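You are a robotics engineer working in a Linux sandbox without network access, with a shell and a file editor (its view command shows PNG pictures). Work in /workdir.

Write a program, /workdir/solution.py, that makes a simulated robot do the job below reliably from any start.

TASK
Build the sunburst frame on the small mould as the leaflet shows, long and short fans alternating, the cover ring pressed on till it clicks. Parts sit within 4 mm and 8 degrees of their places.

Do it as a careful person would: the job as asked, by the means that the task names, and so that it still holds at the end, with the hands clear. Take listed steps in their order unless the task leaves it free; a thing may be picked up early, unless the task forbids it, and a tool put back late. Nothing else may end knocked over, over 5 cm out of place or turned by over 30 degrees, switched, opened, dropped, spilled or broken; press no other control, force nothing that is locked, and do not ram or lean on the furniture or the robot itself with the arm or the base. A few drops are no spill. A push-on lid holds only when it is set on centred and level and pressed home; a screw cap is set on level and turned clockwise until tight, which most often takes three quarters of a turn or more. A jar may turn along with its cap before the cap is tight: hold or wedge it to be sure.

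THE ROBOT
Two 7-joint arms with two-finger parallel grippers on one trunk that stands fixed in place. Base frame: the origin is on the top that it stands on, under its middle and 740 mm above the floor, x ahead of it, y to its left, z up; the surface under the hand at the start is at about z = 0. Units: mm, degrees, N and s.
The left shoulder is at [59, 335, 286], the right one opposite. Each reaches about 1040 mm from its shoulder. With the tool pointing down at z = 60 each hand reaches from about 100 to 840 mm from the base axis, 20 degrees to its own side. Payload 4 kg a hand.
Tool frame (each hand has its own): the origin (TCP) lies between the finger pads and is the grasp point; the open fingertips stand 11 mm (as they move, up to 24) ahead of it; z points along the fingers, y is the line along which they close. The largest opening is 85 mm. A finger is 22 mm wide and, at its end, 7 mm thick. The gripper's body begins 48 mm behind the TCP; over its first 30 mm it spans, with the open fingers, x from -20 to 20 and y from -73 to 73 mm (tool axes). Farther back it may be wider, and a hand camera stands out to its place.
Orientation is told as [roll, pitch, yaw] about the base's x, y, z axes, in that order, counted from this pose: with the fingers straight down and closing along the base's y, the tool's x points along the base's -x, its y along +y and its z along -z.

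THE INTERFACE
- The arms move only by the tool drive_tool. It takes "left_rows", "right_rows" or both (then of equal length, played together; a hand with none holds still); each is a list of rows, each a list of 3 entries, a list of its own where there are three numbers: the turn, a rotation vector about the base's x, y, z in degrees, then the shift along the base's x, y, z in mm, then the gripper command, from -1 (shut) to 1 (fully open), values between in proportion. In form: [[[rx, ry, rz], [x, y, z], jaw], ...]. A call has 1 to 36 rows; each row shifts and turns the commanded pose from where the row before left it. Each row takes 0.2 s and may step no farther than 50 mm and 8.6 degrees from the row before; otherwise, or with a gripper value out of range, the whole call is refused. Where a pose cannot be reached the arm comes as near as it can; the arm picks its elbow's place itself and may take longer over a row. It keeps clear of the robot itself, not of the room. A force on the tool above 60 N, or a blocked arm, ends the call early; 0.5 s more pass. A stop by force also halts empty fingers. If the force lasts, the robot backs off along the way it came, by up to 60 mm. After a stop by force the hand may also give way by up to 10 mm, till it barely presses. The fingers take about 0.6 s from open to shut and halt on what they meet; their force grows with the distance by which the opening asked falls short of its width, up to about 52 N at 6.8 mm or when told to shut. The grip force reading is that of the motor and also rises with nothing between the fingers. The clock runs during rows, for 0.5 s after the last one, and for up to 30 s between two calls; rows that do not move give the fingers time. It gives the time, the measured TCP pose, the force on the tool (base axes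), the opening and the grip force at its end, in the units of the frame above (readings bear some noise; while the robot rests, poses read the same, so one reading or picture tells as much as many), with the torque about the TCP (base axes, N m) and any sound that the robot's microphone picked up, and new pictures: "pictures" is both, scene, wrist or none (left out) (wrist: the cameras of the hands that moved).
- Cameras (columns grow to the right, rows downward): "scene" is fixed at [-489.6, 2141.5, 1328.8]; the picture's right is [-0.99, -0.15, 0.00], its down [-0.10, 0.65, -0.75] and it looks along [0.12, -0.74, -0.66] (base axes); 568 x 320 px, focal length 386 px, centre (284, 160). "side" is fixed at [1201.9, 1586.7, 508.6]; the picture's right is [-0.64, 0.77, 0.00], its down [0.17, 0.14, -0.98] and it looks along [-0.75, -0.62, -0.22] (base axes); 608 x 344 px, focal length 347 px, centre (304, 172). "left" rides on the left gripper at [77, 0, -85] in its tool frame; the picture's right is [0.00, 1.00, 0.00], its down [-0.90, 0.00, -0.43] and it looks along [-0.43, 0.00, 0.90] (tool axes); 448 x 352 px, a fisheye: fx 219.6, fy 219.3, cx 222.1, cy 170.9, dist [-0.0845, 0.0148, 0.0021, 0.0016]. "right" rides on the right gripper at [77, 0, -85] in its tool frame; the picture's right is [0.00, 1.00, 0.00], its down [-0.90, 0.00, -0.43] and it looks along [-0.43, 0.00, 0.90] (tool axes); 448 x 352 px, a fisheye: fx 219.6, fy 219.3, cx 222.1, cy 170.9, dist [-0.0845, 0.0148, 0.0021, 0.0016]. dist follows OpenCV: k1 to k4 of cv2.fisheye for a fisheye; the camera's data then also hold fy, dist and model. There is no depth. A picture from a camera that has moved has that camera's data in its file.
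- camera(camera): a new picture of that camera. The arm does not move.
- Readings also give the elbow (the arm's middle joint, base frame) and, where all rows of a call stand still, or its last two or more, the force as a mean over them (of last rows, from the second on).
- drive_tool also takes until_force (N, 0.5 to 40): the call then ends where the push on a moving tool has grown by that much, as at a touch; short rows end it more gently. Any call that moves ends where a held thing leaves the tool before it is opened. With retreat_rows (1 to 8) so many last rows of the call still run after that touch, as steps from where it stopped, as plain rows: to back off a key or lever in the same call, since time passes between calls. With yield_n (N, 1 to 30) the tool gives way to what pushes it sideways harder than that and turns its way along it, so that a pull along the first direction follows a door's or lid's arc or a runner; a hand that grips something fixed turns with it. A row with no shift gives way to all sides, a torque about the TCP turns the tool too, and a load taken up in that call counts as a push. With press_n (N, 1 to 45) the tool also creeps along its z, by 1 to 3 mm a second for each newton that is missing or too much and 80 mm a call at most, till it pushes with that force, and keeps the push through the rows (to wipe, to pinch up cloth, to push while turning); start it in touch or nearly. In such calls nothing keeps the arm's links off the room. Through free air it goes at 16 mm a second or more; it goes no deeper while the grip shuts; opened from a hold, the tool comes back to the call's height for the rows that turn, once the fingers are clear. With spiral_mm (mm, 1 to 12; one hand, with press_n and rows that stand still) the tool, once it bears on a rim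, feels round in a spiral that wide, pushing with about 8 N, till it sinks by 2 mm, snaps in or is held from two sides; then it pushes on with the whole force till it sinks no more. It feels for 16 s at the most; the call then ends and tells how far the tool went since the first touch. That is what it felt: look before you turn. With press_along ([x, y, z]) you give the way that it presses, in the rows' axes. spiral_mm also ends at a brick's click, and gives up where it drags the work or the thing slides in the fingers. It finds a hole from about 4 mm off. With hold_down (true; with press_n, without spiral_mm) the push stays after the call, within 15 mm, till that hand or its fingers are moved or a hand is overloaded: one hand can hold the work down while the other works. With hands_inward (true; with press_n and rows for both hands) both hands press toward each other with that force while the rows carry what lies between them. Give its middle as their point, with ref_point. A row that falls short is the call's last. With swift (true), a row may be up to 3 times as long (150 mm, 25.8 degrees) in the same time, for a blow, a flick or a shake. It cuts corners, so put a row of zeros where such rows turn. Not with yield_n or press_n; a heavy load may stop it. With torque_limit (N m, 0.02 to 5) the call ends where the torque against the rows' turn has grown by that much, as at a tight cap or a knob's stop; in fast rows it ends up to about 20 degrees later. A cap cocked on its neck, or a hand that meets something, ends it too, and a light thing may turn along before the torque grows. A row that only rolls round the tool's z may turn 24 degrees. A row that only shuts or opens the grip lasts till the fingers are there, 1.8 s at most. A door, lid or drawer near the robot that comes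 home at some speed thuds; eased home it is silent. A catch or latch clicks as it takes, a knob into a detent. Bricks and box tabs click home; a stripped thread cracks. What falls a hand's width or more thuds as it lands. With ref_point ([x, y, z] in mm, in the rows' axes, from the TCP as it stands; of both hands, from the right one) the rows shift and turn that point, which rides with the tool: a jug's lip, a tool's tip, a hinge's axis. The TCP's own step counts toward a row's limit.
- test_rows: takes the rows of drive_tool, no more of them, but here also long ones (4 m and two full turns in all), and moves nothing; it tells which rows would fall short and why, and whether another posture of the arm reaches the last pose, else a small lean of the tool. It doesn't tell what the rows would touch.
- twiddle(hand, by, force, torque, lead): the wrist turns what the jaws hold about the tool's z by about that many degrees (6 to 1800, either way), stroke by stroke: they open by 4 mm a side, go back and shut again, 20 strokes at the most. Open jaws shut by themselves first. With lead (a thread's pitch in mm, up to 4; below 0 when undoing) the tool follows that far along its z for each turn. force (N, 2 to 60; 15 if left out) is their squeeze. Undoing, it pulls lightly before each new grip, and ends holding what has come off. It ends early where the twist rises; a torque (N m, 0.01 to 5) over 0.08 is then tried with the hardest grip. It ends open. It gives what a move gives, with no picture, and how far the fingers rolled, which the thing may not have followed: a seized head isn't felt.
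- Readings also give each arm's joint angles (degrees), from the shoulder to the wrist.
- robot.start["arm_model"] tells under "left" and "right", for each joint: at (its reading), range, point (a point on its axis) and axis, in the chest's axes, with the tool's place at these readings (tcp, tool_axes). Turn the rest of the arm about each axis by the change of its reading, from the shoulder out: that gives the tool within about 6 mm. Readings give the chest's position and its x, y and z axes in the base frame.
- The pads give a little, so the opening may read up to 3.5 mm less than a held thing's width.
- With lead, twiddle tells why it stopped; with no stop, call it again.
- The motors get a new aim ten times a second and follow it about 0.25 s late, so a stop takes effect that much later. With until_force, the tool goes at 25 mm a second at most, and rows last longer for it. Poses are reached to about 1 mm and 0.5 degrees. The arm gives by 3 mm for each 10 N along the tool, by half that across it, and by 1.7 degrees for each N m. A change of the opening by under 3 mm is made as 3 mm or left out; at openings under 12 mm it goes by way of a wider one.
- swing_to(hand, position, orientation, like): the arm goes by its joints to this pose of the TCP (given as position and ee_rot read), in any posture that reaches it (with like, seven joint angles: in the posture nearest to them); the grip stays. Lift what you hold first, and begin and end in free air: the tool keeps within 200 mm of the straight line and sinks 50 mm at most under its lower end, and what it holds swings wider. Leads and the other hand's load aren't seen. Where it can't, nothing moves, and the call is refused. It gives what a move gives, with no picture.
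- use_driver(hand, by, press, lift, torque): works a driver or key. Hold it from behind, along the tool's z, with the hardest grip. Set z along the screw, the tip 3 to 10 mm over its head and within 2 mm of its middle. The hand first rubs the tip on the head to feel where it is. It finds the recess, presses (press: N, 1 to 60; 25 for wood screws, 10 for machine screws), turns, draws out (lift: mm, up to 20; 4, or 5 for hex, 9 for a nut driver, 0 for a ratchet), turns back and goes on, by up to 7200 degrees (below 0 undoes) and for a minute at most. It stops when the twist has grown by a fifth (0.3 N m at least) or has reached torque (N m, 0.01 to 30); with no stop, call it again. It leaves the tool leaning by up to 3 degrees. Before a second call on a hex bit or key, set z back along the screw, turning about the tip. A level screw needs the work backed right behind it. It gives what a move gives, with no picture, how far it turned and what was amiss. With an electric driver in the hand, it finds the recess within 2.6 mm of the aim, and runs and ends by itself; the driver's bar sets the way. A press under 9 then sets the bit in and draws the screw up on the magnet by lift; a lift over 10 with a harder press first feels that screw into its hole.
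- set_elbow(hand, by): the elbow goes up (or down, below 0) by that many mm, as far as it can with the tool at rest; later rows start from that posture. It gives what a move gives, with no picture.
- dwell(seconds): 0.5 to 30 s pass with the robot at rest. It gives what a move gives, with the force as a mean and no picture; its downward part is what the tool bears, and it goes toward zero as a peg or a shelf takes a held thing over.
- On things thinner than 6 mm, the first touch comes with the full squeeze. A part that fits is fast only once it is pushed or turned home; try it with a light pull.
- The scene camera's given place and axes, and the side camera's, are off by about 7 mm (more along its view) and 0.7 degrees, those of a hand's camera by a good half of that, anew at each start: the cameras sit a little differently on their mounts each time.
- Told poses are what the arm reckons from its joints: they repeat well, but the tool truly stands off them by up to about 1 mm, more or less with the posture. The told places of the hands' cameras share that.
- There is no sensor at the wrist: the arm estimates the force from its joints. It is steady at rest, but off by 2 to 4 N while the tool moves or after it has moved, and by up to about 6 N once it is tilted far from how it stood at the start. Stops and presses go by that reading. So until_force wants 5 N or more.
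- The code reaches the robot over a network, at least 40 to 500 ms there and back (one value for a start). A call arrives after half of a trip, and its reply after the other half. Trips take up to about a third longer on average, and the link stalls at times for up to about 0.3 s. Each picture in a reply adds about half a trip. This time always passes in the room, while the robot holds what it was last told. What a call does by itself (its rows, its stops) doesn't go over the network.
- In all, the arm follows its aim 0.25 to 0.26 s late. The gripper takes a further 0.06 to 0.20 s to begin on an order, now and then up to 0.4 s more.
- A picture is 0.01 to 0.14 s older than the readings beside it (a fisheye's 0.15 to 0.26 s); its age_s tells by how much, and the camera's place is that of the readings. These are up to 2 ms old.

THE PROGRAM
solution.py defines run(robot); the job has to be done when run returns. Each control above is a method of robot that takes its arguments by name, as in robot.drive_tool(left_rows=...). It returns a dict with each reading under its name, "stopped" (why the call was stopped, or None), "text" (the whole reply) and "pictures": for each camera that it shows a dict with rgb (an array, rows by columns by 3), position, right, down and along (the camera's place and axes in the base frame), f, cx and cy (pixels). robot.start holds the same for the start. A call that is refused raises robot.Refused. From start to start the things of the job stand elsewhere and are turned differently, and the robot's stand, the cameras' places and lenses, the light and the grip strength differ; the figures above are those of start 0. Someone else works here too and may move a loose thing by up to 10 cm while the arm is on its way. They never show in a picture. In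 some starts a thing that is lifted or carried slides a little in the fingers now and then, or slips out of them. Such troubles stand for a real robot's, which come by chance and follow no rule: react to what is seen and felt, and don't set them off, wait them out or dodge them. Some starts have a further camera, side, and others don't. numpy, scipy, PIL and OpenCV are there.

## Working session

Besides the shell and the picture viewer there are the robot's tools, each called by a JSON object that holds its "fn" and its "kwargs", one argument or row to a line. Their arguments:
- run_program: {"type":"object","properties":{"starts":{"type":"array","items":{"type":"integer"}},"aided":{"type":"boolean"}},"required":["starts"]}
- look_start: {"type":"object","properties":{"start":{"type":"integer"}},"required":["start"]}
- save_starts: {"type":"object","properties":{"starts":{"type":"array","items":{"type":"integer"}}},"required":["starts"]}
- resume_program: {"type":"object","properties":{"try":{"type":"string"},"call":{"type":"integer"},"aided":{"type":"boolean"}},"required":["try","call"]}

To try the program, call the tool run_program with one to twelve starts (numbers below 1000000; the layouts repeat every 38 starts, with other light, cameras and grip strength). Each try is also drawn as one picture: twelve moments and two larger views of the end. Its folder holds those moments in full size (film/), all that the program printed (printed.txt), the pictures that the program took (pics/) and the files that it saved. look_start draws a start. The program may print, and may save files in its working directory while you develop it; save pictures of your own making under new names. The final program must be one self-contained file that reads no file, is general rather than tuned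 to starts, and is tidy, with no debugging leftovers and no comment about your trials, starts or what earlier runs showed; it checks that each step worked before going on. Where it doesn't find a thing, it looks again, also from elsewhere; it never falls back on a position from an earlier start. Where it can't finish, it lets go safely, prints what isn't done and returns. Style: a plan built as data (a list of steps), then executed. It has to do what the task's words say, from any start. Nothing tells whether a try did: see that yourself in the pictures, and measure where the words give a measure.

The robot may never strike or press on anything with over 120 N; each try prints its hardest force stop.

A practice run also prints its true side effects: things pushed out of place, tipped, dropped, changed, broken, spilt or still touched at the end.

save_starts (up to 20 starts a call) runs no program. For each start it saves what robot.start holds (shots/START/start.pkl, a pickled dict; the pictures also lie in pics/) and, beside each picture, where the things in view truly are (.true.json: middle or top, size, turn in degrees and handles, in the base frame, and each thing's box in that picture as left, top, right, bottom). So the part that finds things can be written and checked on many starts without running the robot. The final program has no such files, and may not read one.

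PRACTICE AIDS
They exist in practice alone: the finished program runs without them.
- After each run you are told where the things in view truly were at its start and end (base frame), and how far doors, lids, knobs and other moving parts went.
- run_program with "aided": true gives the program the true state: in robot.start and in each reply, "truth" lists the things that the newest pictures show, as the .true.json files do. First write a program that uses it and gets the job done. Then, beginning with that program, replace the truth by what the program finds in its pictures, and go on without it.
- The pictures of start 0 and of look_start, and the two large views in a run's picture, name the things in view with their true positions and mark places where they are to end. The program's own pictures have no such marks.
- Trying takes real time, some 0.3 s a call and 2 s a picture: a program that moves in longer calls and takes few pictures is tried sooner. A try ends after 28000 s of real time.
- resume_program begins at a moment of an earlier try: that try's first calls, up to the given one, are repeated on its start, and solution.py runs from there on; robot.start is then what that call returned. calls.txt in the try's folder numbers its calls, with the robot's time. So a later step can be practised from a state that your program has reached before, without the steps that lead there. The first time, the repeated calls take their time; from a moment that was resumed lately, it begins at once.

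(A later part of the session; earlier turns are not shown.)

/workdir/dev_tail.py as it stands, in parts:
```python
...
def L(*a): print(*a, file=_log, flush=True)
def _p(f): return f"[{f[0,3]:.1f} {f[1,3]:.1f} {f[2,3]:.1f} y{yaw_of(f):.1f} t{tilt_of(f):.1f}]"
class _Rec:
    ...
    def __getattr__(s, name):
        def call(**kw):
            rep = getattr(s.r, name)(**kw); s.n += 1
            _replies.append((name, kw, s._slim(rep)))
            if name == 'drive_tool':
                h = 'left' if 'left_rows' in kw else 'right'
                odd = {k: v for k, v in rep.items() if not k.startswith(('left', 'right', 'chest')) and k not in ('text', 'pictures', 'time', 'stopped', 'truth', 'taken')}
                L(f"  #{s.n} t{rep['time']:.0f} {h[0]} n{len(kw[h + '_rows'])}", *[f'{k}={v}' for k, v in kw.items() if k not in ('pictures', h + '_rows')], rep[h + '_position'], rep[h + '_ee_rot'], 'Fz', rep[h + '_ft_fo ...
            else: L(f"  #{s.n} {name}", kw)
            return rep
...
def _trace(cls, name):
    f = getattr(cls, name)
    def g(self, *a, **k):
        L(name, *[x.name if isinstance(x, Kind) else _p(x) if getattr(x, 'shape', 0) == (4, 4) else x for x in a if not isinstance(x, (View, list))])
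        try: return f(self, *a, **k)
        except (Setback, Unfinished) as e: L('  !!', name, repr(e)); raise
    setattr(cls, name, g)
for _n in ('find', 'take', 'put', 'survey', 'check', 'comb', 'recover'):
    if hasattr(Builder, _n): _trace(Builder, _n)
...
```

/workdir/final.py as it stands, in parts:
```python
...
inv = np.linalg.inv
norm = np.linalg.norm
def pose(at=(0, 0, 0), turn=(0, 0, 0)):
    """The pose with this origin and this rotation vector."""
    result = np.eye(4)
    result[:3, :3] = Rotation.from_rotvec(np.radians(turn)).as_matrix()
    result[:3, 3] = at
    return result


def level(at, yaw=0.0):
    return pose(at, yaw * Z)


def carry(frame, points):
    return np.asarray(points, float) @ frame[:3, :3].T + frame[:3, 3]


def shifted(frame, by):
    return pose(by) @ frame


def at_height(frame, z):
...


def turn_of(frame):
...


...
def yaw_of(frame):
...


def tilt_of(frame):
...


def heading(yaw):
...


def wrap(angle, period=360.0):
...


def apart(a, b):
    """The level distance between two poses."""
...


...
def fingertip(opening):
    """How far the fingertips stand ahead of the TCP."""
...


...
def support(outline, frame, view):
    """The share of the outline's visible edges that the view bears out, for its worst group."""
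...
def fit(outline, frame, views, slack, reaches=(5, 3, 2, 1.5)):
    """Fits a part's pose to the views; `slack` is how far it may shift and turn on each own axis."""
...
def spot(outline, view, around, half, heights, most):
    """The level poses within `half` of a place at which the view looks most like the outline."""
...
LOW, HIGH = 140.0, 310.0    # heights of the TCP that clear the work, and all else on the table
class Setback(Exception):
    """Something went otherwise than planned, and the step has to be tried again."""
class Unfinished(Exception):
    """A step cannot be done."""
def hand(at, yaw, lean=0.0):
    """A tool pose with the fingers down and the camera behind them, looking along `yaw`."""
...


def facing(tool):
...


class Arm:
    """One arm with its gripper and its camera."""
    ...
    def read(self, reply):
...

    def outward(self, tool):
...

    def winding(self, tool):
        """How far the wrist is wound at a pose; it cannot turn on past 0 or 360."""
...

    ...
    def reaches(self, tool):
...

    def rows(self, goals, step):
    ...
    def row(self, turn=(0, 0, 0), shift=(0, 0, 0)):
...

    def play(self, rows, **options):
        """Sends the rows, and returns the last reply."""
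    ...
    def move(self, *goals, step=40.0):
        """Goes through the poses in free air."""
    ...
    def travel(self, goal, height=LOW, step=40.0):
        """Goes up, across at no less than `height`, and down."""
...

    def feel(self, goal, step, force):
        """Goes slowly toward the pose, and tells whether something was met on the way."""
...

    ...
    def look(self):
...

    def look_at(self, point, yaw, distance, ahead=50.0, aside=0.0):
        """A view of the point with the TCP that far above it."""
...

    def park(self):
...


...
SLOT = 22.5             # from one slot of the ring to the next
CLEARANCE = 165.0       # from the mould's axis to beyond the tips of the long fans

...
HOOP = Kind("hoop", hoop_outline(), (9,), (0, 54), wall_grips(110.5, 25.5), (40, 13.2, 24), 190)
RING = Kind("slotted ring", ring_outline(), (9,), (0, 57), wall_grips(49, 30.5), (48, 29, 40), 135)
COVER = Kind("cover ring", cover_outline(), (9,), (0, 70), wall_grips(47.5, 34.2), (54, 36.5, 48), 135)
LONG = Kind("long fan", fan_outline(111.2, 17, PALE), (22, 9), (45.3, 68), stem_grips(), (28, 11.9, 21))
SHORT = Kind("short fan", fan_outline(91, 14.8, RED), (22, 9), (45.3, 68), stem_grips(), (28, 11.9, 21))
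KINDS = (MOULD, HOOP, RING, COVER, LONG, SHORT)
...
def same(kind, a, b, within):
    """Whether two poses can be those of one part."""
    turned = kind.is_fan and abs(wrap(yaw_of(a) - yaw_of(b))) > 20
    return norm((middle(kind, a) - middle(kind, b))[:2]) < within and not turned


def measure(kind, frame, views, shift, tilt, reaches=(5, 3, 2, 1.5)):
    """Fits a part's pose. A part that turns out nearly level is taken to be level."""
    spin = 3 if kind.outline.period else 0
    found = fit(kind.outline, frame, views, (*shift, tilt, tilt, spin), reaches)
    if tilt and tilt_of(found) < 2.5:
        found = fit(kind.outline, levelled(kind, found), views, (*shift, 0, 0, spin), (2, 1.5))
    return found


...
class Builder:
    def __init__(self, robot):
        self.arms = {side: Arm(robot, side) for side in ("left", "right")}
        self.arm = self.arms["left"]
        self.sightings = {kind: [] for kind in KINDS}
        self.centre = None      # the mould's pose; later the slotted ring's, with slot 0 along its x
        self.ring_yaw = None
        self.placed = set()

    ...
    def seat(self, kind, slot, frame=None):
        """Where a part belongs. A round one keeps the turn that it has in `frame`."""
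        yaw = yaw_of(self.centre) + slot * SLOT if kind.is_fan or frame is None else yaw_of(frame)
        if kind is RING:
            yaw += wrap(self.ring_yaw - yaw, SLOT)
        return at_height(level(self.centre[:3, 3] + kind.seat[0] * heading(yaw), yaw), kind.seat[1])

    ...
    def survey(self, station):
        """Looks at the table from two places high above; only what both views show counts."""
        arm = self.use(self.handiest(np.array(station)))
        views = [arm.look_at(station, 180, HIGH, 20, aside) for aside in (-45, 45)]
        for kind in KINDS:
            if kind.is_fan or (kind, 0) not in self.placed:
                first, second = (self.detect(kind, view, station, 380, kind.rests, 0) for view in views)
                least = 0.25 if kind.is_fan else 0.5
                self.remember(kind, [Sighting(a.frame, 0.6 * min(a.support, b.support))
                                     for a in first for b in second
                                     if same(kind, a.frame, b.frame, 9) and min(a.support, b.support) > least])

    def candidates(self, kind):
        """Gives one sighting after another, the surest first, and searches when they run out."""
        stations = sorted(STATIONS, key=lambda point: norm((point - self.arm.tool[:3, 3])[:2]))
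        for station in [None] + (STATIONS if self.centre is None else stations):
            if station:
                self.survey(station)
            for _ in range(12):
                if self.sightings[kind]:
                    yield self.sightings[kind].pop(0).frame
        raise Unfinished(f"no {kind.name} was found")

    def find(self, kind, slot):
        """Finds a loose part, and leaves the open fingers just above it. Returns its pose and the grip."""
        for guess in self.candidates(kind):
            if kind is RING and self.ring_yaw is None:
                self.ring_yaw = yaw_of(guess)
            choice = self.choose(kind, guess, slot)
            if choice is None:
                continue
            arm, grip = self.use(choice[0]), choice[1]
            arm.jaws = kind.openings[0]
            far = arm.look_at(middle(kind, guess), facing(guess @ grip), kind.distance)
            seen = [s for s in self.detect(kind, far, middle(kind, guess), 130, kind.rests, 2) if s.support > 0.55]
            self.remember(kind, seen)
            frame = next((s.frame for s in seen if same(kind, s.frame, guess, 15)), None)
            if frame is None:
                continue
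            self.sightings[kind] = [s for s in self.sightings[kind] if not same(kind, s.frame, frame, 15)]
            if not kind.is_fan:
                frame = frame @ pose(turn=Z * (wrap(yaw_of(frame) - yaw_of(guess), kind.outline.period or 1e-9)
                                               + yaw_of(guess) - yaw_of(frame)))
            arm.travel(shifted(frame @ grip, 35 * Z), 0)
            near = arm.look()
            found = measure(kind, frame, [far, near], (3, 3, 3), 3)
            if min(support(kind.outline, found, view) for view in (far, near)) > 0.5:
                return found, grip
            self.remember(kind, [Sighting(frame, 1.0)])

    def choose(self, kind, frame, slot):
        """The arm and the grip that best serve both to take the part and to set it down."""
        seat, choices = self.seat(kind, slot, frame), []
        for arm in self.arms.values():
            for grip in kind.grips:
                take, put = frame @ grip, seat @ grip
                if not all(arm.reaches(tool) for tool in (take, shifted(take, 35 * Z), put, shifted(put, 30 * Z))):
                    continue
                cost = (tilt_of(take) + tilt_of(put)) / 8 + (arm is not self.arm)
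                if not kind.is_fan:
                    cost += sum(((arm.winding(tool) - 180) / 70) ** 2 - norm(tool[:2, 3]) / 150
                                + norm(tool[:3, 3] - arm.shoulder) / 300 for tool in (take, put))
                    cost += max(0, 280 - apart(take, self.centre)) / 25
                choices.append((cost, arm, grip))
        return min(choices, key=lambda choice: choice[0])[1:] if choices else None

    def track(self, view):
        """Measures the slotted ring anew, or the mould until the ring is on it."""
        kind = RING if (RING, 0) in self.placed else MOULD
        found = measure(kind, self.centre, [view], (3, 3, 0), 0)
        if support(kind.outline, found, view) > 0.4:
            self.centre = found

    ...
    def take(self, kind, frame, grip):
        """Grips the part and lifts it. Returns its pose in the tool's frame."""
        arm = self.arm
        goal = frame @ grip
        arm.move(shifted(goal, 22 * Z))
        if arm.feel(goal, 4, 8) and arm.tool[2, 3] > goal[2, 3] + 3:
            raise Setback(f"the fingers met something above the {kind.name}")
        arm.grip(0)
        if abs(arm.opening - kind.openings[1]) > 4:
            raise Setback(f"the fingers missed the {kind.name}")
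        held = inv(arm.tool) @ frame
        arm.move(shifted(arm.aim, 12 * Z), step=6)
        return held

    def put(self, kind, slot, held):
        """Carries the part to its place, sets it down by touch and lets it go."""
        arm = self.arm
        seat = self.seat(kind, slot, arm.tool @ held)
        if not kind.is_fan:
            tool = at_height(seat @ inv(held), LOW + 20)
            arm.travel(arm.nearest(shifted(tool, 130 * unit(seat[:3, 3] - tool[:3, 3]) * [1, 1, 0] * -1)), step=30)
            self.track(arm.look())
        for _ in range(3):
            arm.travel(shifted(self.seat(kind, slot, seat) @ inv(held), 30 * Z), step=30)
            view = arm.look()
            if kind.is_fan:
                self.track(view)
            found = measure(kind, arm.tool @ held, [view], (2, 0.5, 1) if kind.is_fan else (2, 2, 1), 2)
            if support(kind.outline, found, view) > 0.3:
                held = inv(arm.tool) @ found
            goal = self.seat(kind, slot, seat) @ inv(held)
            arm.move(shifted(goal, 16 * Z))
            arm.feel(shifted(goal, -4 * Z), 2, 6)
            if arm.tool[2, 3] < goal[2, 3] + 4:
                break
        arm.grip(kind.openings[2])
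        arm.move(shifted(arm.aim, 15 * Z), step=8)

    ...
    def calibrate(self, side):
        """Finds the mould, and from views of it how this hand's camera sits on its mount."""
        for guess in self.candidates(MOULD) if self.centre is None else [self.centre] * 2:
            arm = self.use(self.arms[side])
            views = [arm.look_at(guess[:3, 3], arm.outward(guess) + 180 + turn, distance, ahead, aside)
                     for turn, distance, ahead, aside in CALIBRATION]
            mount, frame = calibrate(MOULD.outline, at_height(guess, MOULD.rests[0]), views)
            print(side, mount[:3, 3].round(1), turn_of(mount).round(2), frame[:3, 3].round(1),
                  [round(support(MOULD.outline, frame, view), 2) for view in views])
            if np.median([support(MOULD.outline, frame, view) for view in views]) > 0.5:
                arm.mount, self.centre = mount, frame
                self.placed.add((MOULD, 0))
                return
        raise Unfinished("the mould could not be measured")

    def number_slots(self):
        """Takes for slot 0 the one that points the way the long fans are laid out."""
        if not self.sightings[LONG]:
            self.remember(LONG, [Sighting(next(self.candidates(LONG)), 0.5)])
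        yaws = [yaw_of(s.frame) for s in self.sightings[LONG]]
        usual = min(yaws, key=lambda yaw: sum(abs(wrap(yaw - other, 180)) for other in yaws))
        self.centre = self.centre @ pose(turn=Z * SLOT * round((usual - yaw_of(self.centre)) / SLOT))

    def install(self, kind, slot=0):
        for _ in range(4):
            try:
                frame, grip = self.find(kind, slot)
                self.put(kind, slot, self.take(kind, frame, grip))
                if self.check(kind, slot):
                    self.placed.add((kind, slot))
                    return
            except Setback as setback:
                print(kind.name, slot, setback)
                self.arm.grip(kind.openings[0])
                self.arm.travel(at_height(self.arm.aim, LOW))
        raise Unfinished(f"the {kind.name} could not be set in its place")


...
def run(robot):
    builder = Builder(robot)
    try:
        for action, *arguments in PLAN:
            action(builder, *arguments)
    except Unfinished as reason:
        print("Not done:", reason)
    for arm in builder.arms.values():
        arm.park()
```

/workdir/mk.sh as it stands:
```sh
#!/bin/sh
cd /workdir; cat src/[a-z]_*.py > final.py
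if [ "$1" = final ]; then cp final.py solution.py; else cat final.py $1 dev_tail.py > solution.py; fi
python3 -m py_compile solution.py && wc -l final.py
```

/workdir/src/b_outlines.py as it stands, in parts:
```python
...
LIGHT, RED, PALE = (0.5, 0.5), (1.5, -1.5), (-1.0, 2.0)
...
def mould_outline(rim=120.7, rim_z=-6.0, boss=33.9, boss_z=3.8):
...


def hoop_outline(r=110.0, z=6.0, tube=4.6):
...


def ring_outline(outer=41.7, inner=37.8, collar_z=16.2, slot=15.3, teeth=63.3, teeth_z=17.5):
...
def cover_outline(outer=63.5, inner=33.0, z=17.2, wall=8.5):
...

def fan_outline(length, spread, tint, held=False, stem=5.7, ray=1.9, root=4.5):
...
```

View /workdir/v/a.png

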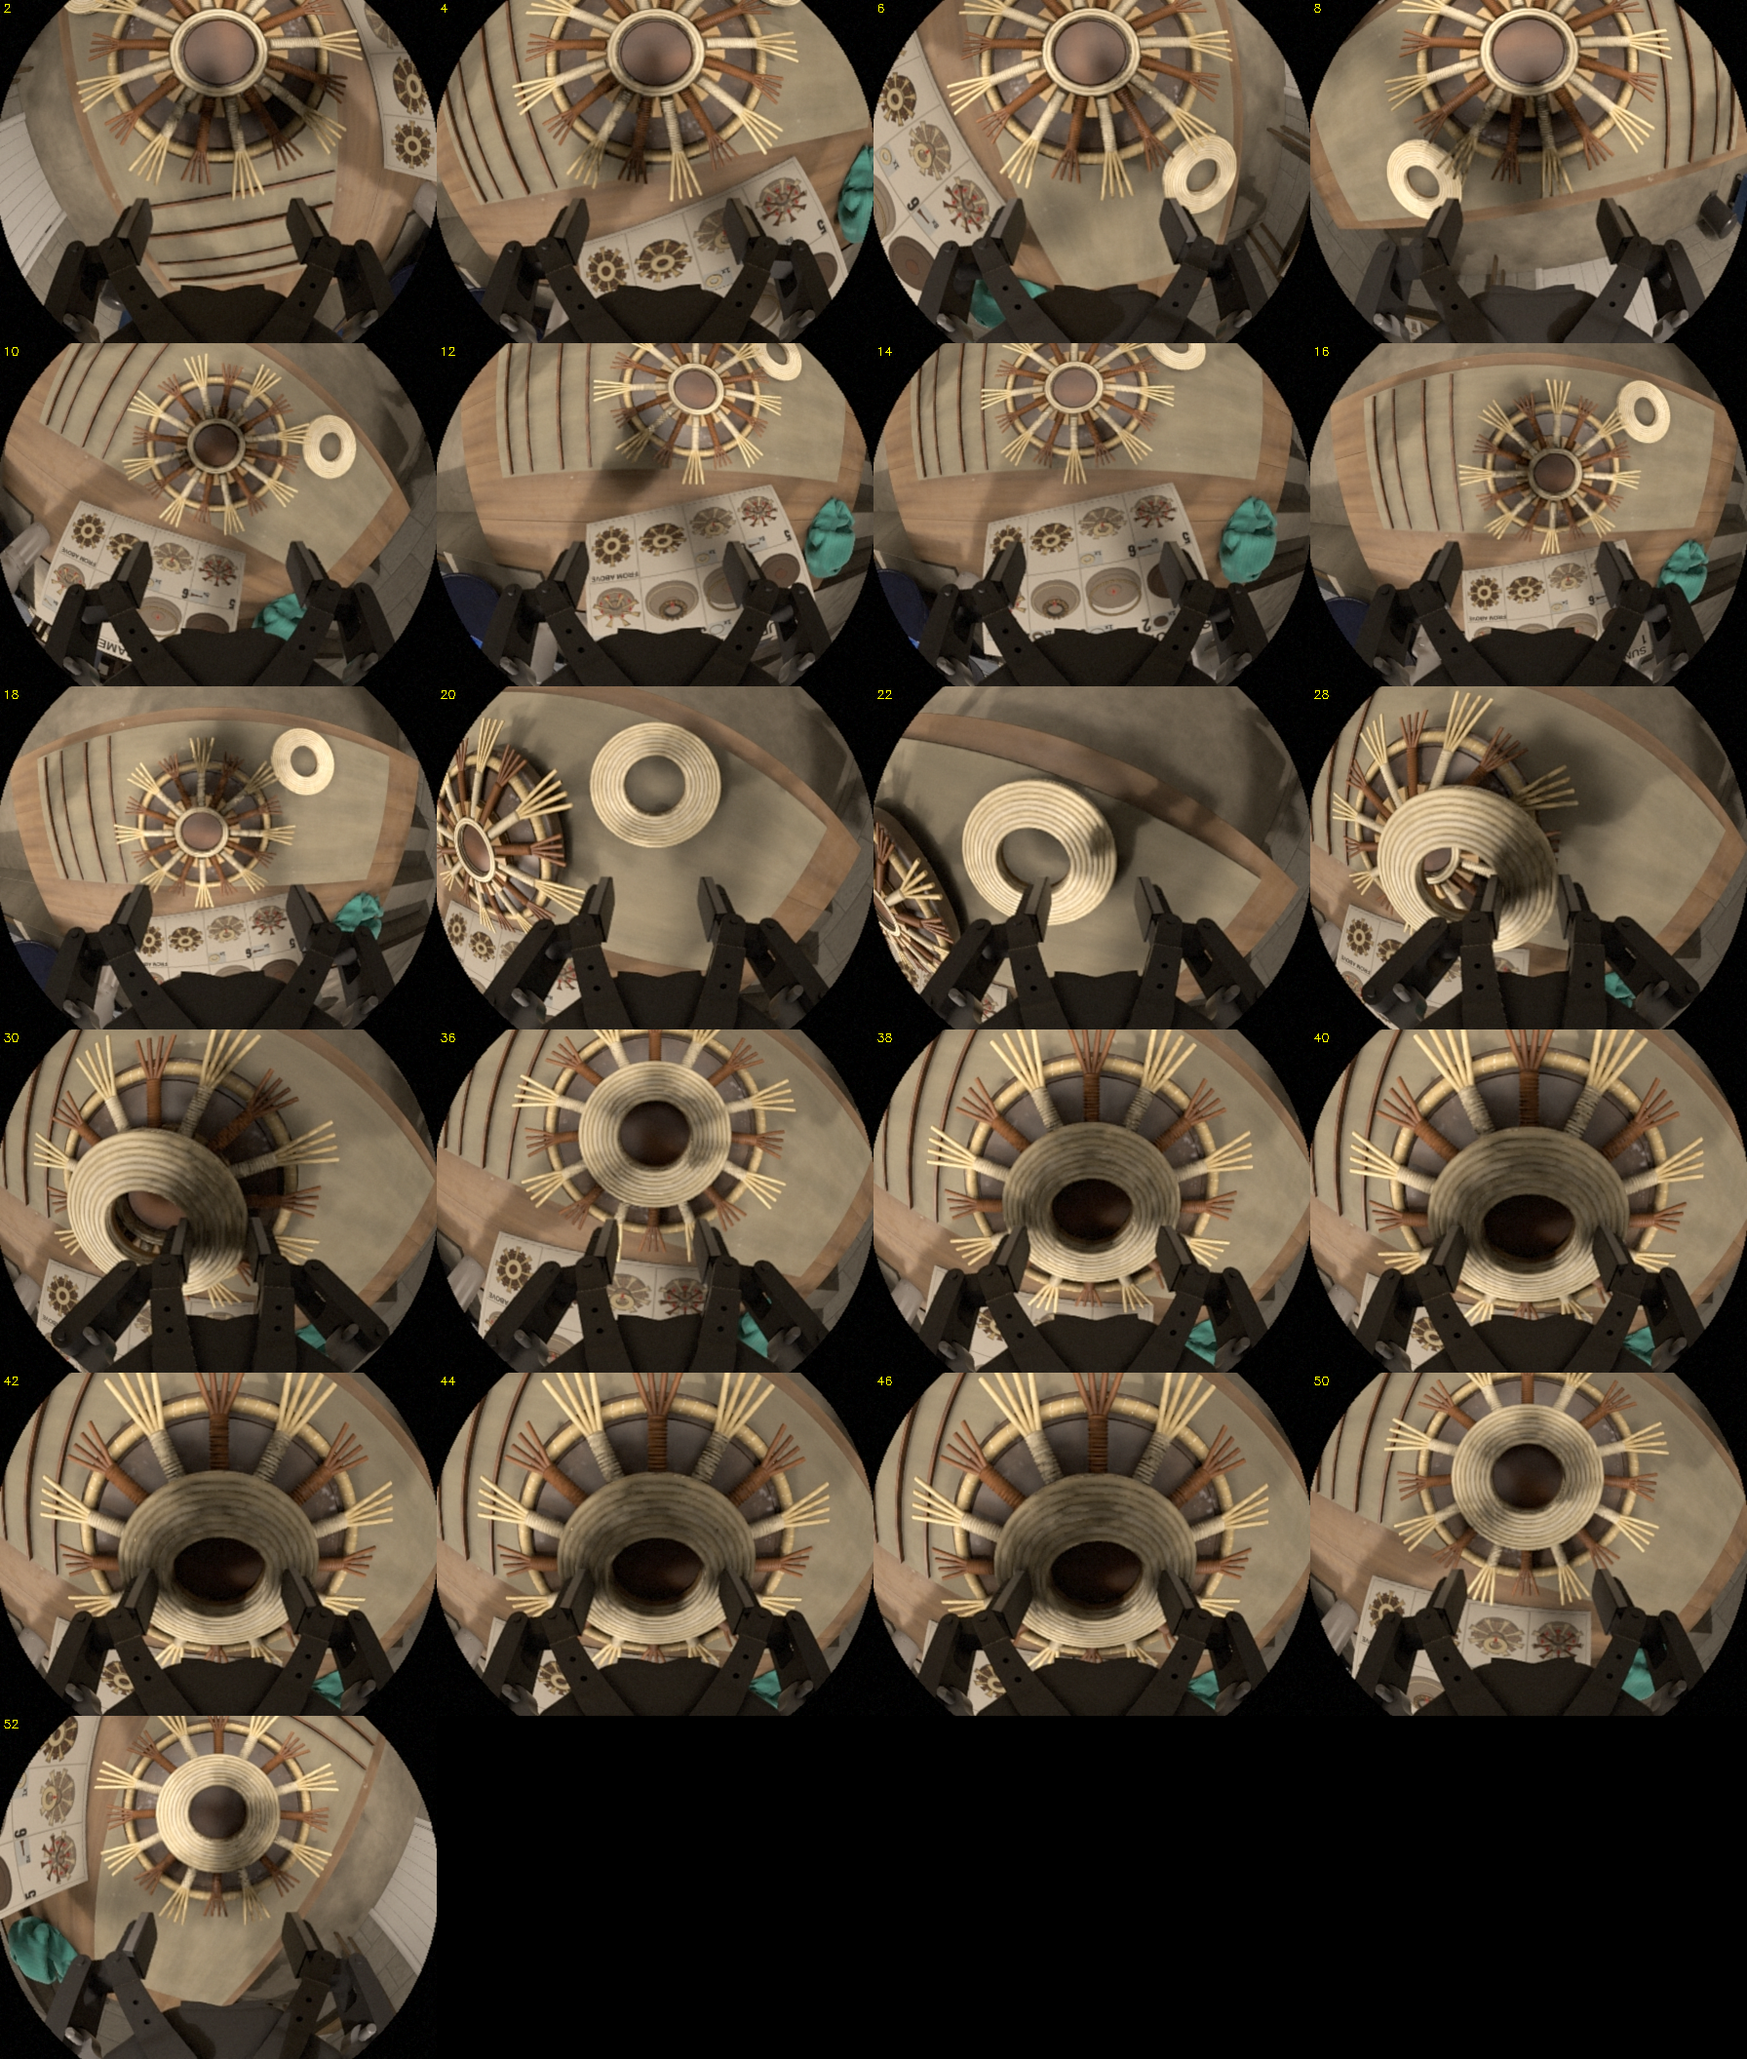

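```bash
cd /workdir && cat > src/e_builder.py <<'E'
# ---------------------------------------------------------------- the parts and how to hold them

SLOT = 22.5                     # from one slot of the ring to the next
CLEARANCE = 162.0               # from the mould's axis to just beyond the tips of the long fans
ANY_HEIGHT = (9, 24, 44, 64, 80)    # where a part may lie after a mishap


@dataclass(eq=False)
class Kind:
    name: str
    outline: Outline
    rests: tuple                # the heights at which it lies as laid out
    seat: tuple = ()            # its place: distance from the mould's axis, and height
    grips: tuple = ()           # tool poses in the part's frame
    openings: tuple = ()        # to come around it, when shut on it, and to let it go
    distance: float = 115.0     # from how far above it is looked at
    in_hand: Outline = None     # its outline in the fingers, where that differs

    @property
    def is_fan(self):
        return self.outline.period == 360


def wall_grips(radius, height):
    return tuple(hand(radius * heading(a) + height * Z, a + side)
                 for a in np.arange(16) * SLOT for side in (-90, 90))


def fan_kind(name, *shape):
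    grips = tuple(hand((37, 0, 11 * abs(np.sin(np.radians(lean))) - 5), 0, lean) @ pose(-fingertip(12) * Z)
                  for lean in (0, -8, 8, -16, 16, -24, 24))
    return Kind(name, fan_outline(*shape), (22, 9), (45.3, 68), grips, (27, 11.9, 21),
                in_hand=fan_outline(*shape, held=True))


MOULD = Kind("mould", mould_outline(), (57,))
HOOP = Kind("hoop", hoop_outline(), (9,), (0, 54), wall_grips(110.5, 25.5), (40, 12.5, 24), 190)
RING = Kind("slotted ring", ring_outline(), (9,), (0, 57), wall_grips(48.5, 30.5), (48, 28.3, 40), 135)
COVER = Kind("cover ring", cover_outline(), (9,), (0, 70.5), wall_grips(47.5, 34.2), (54, 36.7, 48), 135)
LONG = fan_kind("long fan", 111.2, 17, PALE)
SHORT = fan_kind("short fan", 91, 14.8, RED)
KINDS = (MOULD, HOOP, RING, COVER, LONG, SHORT)

# Points of the table over which the hands search, and the views from which a camera is calibrated.
STATIONS = [(x, y, 0) for x in (560, 380, 700) for y in (0, 280, -280, 540, -540)]
CALIBRATION = [(-135, 55, 50, 0), (-70, 170, 20, 50), (0, 55, 40, 30),
               (0, 110, 0, -50), (70, 190, 50, -30), (135, 55, 50, 0)]


def middle(kind, frame):
    return carry(frame, kind.outline.middle)


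def same(kind, a, b, within):
    """Whether two poses can be those of one part."""
    turned = kind.is_fan and abs(wrap(yaw_of(a) - yaw_of(b))) > 20
    return norm((middle(kind, a) - middle(kind, b))[:2]) < within and not turned


def turned_to(kind, frame, yaw):
    """The pose of a round part, turned toward this yaw as far as leaves it looking the same."""
    turn = wrap(yaw - yaw_of(frame))
    return frame @ pose(turn=Z * (turn - wrap(turn, kind.outline.period) if kind.outline.period else turn))


def measure(outline, frame, views, slack, reaches=(5, 3, 2, 1.5)):
    """Fits a part's pose. A part that turns out nearly level is taken to be level."""
    slack = np.array(slack) * [1, 1, 1, 1, 1, outline.period > 0]
    found = fit(outline, frame, views, slack, reaches)
    if 0.01 < tilt_of(found) < 2.5:
        flat = level(carry(found, outline.middle), yaw_of(found)) @ pose(-outline.middle)
        found = fit(outline, flat, views, slack * [1, 1, 1, 0, 0, 1], (2, 1.5))
    return found


@dataclass(eq=False)
class Sighting:
    frame: np.ndarray
    worth: float


# ---------------------------------------------------------------- the work

class Builder:
    def __init__(self, robot):
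        self.arms = {side: Arm(robot, side) for side in ("left", "right")}
        self.arm = self.arms["left"]
        self.sightings = {kind: [] for kind in KINDS}
        self.centre = None      # the mould's pose; later the slotted ring's, with slot 0 along its x
        self.ring_yaw = None    # how the slotted ring was laid out
        self.taken_from = None  # the tool's pose where it took what it holds
        self.placed = set()

    def use(self, arm):
        for other in self.arms.values():
            if other is not arm:
                other.park()
        self.arm = arm
        return arm

    def handiest(self, point):
        return min(self.arms.values(), key=lambda arm: norm(point - arm.shoulder) - 120 * (arm is self.arm))

    def seat(self, kind, slot=0, frame=None):
        """Where a part belongs. A round one keeps the turn that it has in `frame`."""
        yaw = yaw_of(self.centre) + slot * SLOT if kind.is_fan or frame is None else yaw_of(frame)
        if kind is RING:
            yaw += wrap(self.ring_yaw - yaw, SLOT)
        return at_height(level(self.centre[:3, 3] + kind.seat[0] * heading(yaw), yaw), kind.seat[1])

    # ------------------------------------------------------------ finding

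    def is_loose(self, kind, frame, view):
        """False for a pose inside the mould, and for one that is only a seated fan seen in this view."""
        if self.centre is None:
            return True
        eye, at = view.camera[:3, 3], middle(kind, frame)
        if at[2] < 45 and norm((at - self.centre[:3, 3])[:2]) < 120:
            return False
        seats = [self.seat(kind, slot) for placed, slot in self.placed if placed is kind]
        return not any(same(kind, shifted(frame, (eye - at) * (seat[2, 3] - at[2]) / (eye[2] - at[2])), seat, 14)
                       for seat in seats)

    def detect(self, kind, view, around, half, heights, tilt=0):
        """The loose parts of a kind that a view shows around a point."""
        frames = [measure(kind.outline, frame, [view], (5, 5, 5, tilt, tilt, 3))
                  for frame in spot(kind.outline, view, around, half, heights, 20 if kind.is_fan else 3)]
        return [Sighting(frame, support(kind.outline, frame, view))
                for frame in frames if self.is_loose(kind, frame, view)]

    def remember(self, kind, sightings):
        """Keeps one sighting of each part; the surest come first, and those that lie on top of others."""
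        kept = []
        for sighting in sorted(sightings + self.sightings[kind],
                               key=lambda s: -s.worth * (1 + max(0, s.frame[2, 3] - 26) / 30)):
            if not any(same(kind, sighting.frame, other.frame, 15) for other in kept):
                kept.append(sighting)
        self.sightings[kind] = kept

    def survey(self, station):
        """Looks at the table from two places high above; only what both views show counts."""
        arm = self.use(self.handiest(np.array(station)))
        views = [arm.look_at(station, 180, HIGH, 20, aside) for aside in (-45, 45)]
        for kind in KINDS:
            if kind.is_fan or (kind, 0) not in self.placed:
                first, second = (self.detect(kind, view, station, 380, kind.rests) for view in views)
                least = 0.25 if kind.is_fan else 0.5
                self.remember(kind, [Sighting(a.frame, 0.6 * min(a.worth, b.worth))
                                     for a in first for b in second
                                     if same(kind, a.frame, b.frame, 9) and min(a.worth, b.worth) > least])

    def comb(self, kind, point):
        """Looks closely, from three sides, for a part that has gone astray near a point."""
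        arm = self.arm
        arm.jaws = 85
        for turn in (0, 120, 240):
            view = arm.look_at(point * [1, 1, 0], facing(arm.aim) + turn, kind.distance + 90, 60)
            self.remember(kind, [s for s in self.detect(kind, view, point, 190, ANY_HEIGHT, 6) if s.worth > 0.55])

    def candidates(self, kind):
        """Gives one sighting after another, and searches the table when they run out."""
        stations = sorted(STATIONS, key=lambda point: norm((point - self.arm.tool[:3, 3])[:2]))
        for station in [None] + (STATIONS if self.centre is None else stations):
            if station:
                self.survey(station)
            for _ in range(12):
                if self.sightings[kind]:
                    yield self.sightings[kind].pop(0).frame
        raise Unfinished(f"no {kind.name} was found")

    def find(self, kind, slot):
        """Finds a loose part, and leaves the open fingers just above it. Returns its pose and the grip."""
        for guess in self.candidates(kind):
            if kind is RING and self.ring_yaw is None:
                self.ring_yaw = yaw_of(guess)
            choice = self.choose(kind, guess, slot)
            if choice is None:
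                continue
            arm, grip = self.use(choice[0]), choice[1]
            arm.jaws = kind.openings[0]
            far = arm.look_at(middle(kind, guess), facing(guess @ grip), kind.distance)
            frame = measure(kind.outline, guess, [far], (5, 5, 3, 2, 2, 3), (12, 6, 3, 2))
            seen = [s for s in self.detect(kind, far, middle(kind, guess), 130, kind.rests) if s.worth > 0.55]
            if support(kind.outline, frame, far) < 0.5:
                self.remember(kind, seen)
                continue
            self.remember(kind, seen + [Sighting(frame, 9.0)])
            self.sightings[kind].pop(0)
            arm.travel(shifted(frame @ grip, 35 * Z), 0)
            near = arm.look()
            found = measure(kind.outline, frame, [far, near], (3, 3, 3, 3, 3, 3))
            if min(support(kind.outline, found, view) for view in (far, near)) > 0.45:
                return found, grip
            self.remember(kind, [Sighting(frame, 1.0)])

    def choose(self, kind, frame, slot):
        """The arm and the grip that best serve both to take the part and to set it down."""
        seat, choices = self.seat(kind, slot, frame), []
        for arm in self.arms.values():
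            for grip in kind.grips:
                take, put = frame @ grip, seat @ grip
                if not all(arm.reaches(tool) for tool in (take, shifted(take, 35 * Z), put, shifted(put, 30 * Z))):
                    continue
                cost = (tilt_of(take) + tilt_of(put)) / 8 + (arm is not self.arm)
                if not kind.is_fan:
                    cost += sum(((arm.winding(tool) - 180) / 70) ** 2 - norm(tool[:2, 3]) / 150
                                + norm(tool[:3, 3] - arm.shoulder) / 300 for tool in (take, put))
                    cost += max(0, 280 - apart(take, self.centre)) / 25
                choices.append((cost, arm, grip))
        return min(choices, key=lambda choice: choice[0])[1:] if choices else None

    def track(self, view):
        """Measures the slotted ring anew, or the mould until the ring is on it."""
        outline = (RING if (RING, 0) in self.placed else MOULD).outline
        found = measure(outline, self.centre, [view], (3, 3, 0, 0, 0, 2))
        if support(outline, found, view) > 0.5:
            self.centre = found

    # ------------------------------------------------------------ handling

    def take(self, kind, frame, grip):
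        """Grips the part and lifts it. Returns its pose in the tool's frame."""
        arm = self.arm
        goal = frame @ grip
        arm.move(shifted(goal, 22 * Z))
        if arm.feel(goal, 4, 8) and arm.tool[2, 3] > goal[2, 3] + 3:
            raise Setback(f"the fingers met something above the {kind.name}")
        arm.grip(0)
        if abs(arm.opening - kind.openings[1]) > 4:
            raise Setback(f"the fingers missed the {kind.name}")
        self.taken_from, held = arm.tool, inv(arm.tool) @ frame
        arm.move(shifted(arm.aim, 12 * Z), step=6)
        return held

    def put(self, kind, slot, held):
        """Carries the part to its place, sets it down by touch and lets it go."""
        arm = self.arm
        seat = self.seat(kind, slot, arm.tool @ held)
        for _ in range(3):
            arm.travel(shifted(self.seat(kind, slot, seat) @ inv(held), 30 * Z), step=30)
            view = arm.look()
            if kind.is_fan:
                self.track(view)
            outline = kind.in_hand or kind.outline
            found = measure(outline, arm.tool @ held, [view], (2, 0.1, 1, 0, 2, 0.1) if kind.is_fan else (2, 2, 1, 2, 2, 2))
            if support(outline, found, view) > 0.3:
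                held = inv(arm.tool) @ found
            goal = self.seat(kind, slot, seat) @ inv(held)
            arm.move(shifted(goal, 16 * Z))
            arm.feel(shifted(goal, -4 * Z), 2, 6)
            if arm.tool[2, 3] < goal[2, 3] + 3.5:
                break
        self.let_go(kind)

    def let_go(self, kind):
        self.arm.grip(kind.openings[2])
        self.taken_from = None
        self.arm.move(shifted(self.arm.aim, 20 * Z), step=10)

    def recover(self, kind):
        """After a setback: sets down what is still held where it was taken, and gets clear."""
        arm = self.arm
        if self.taken_from is not None and abs(arm.opening - kind.openings[1]) < 4:
            arm.travel(shifted(self.taken_from, 20 * Z), step=30)
            arm.feel(shifted(self.taken_from, -3 * Z), 2, 6)
        self.let_go(kind)

    # ------------------------------------------------------------ checking

    def sits(self, kind, slot, views):
        """Whether the views show a part of this kind in its place."""
        seat = self.seat(kind, slot)
        slack = (3, 1, 1.5, 1, 1, 1.5) if kind.is_fan else (3, 3, 2, 2, 2, 3)
        found = measure(kind.outline, seat, views, slack)
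        off = middle(kind, found) - middle(kind, seat)
        seen = max(support(kind.outline, found, view) for view in views)
        return seen > 0.4 and norm(off[:2]) < 3 and abs(off[2]) < 3.5 and norm(turn_of(inv(seat) @ found)) < 6

    def check(self, kind, slot):
        arm = self.arm
        arm.move(shifted(arm.aim, 25 * Z))
        arm.jaws = 60
        view = arm.look_at(self.centre[:3, 3], facing(arm.aim), kind.distance - 10, 85 if kind.is_fan else 50)
        self.track(view)
        if not self.sits(kind, slot, [view]):
            return False
        self.placed.add((kind, slot))
        if kind is RING:
            self.centre = self.seat(RING)
            self.track(view)
        return True

    # ------------------------------------------------------------ the steps

    def calibrate(self, side):
        """Finds the mould, and from views of it how this hand's camera sits on its mount."""
        for guess in self.candidates(MOULD) if self.centre is None else [self.centre] * 2:
            arm = self.use(self.arms[side])
            views = [arm.look_at(guess[:3, 3], arm.outward(guess) + 180 + turn, distance, ahead, aside)
                     for turn, distance, ahead, aside in CALIBRATION]
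            mount, frame = calibrate(MOULD.outline, at_height(guess, MOULD.rests[0]), views)
            if np.median([support(MOULD.outline, frame, view) for view in views]) > 0.5:
                arm.mount, self.centre = mount, frame
                self.placed.add((MOULD, 0))
                return
        raise Unfinished("the mould could not be measured")

    def number_slots(self):
        """Takes for slot 0 the one that points the way the long fans are laid out."""
        if not self.sightings[LONG]:
            self.remember(LONG, [Sighting(next(self.candidates(LONG)), 0.5)])
        yaws = [yaw_of(s.frame) for s in self.sightings[LONG]]
        usual = min(yaws, key=lambda yaw: sum(abs(wrap(yaw - other, 180)) for other in yaws))
        self.centre = turned_to(RING, self.centre, usual)

    def install(self, kind, slot=0):
        """Brings one part to its place."""
        for _ in range(5):
            try:
                frame, grip = self.find(kind, slot)
                self.put(kind, slot, self.take(kind, frame, grip))
                where = self.arm.tool[:3, 3]
                if self.check(kind, slot):
                    return
            except Setback:
                where = self.arm.tool[:3, 3]
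                self.recover(kind)
            self.comb(kind, where)
        raise Unfinished(f"the {kind.name} could not be set in its place")

    def inspect(self):
        """Looks at the work from four sides. Returns the parts that are not in their places."""
        arm = self.use(self.arms["right"])
        arm.jaws, views = 85, []
        for turn in (45, 135, 225, 315):
            views.append(arm.look_at(self.centre[:3, 3], arm.outward(self.centre) + turn, 125, 85))
            self.track(views[-1])
        return [(kind, slot) for kind, slot in sorted(self.placed, key=lambda part: part[1])
                if (kind.is_fan or kind is HOOP) and not self.sits(kind, slot, views)]

    def audit(self):
        """Before the cover goes on: puts right the fans that have shifted."""
        for _ in range(3):
            wrong = [(kind, slot) for kind, slot in self.inspect() if kind.is_fan]
            if not wrong:
                return
            for kind, slot in wrong:
                self.placed.remove((kind, slot))
                self.comb(kind, middle(kind, self.seat(kind, slot)))
                self.install(kind, slot)

    def press(self):
        """Presses the cover ring down with both open fingers, harder and harder, until it clicks."""
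        arm = self.arm
        for turn in (0, 90):
            arm.jaws = 85
            top = hand(self.seat(COVER)[:3, 3] + (19 + fingertip(85)) * Z, facing(arm.aim) + turn)
            arm.travel(shifted(top, 10 * Z))
            arm.feel(shifted(top, -5 * Z), 2, 6)
            clicked = any("heard" in arm.play([arm.row()] * 10, press_n=force) for force in (15, 25, 35, 45))
            arm.aim = arm.tool
            arm.play(arm.rows([shifted(top, 30 * Z)], 10))
            arm.aim = arm.tool
            if clicked:
                return
        raise Unfinished("the cover ring did not click")

    def confirm(self):
        wrong = self.inspect()
        if wrong:
            raise Unfinished("out of place: " + ", ".join(f"{kind.name} {slot}" for kind, slot in wrong))


PLAN = [
    (Builder.calibrate, "left"),
    (Builder.calibrate, "right"),
    (Builder.install, HOOP),
    (Builder.install, RING),
    (Builder.number_slots,),
    *[(Builder.install, LONG, slot) for slot in range(0, 16, 2)],
    *[(Builder.install, SHORT, slot) for slot in range(1, 16, 2)],
    (Builder.audit,),
    (Builder.install, COVER),
    (Builder.press,),
    (Builder.confirm,),
]


def run(robot):
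    builder = Builder(robot)
    try:
        for action, *arguments in PLAN:
            action(builder, *arguments)
        print("The sunburst frame is built.")
    except (Unfinished, Setback) as reason:
        print("Not done:", reason)
    for arm in builder.arms.values():
        arm.park()
E
python3 - <<'E'
p='/workdir/dev_tail.py'; s=open(p).read()
s=s[:s.index("for _n in ('find'")]+'''for _n in ('find', 'take', 'put', 'survey', 'check', 'comb', 'recover', 'inspect'):
    if hasattr(Builder, _n): _trace(Builder, _n)
_detect, _measure, _sits, _calibrate, _depth = Builder.detect, measure, Builder.sits, calibrate, [0]
_names = {id(o): k.name for k in KINDS for o in (k.outline, k.in_hand)}
def _d(self, kind, *a, **k):
    _depth[0] += 1; r = _detect(self, kind, *a, **k); _depth[0] -= 1
    L('   detect', kind.name, *[f'{s.worth:.2f}{_p(s.frame)}' for s in r if s.worth > .24]); return r
def measure(outline, frame, views, *a, **k):
    r = _measure(outline, frame, views, *a, **k)
    if not _depth[0]:
        d = inv(frame) @ r
        L('   measure', _sy._getframe(1).f_code.co_name, _names[id(outline)], _p(r), 'd', (carry(d, outline.middle) - outline.middle).round(1), turn_of(d).round(1), 'sup', *[f'{support(outline, r, v):.2f}' for v in views])
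    return r
def _s(self, kind, slot, views):
    r = _sits(self, kind, slot, views)
    if not r: L('  !! not seated', kind.name, slot)
    return r
def calibrate(outline, frame, views):
    m, f = _calibrate(outline, frame, views)
    L('mount', _sy._getframe(1).f_locals['side'], m[:3, 3].round(2), turn_of(m).round(3), _p(f), *[f'{support(outline, f, v):.2f}' for v in views]); return m, f
Builder.detect, Builder.sits = _d, _s
_run = run
def run(robot):
    t = _tm.time()
    try: _run(_Rec(robot))
    except Exception: L(_tb.format_exc()); print(_tb.format_exc()[-600:])
    finally: _pk.dump(_replies, open('replies.pkl', 'wb')); L('real', t, _tm.time() - t)
'''
s=s.replace("if not k.startswith(('left', 'right', 'chest'))","if not k.startswith(('left', 'right', 'chest', 'stopped'))")
open(p,'w').write(s)
E
./mk.sh
```

```text
869 final.py
```

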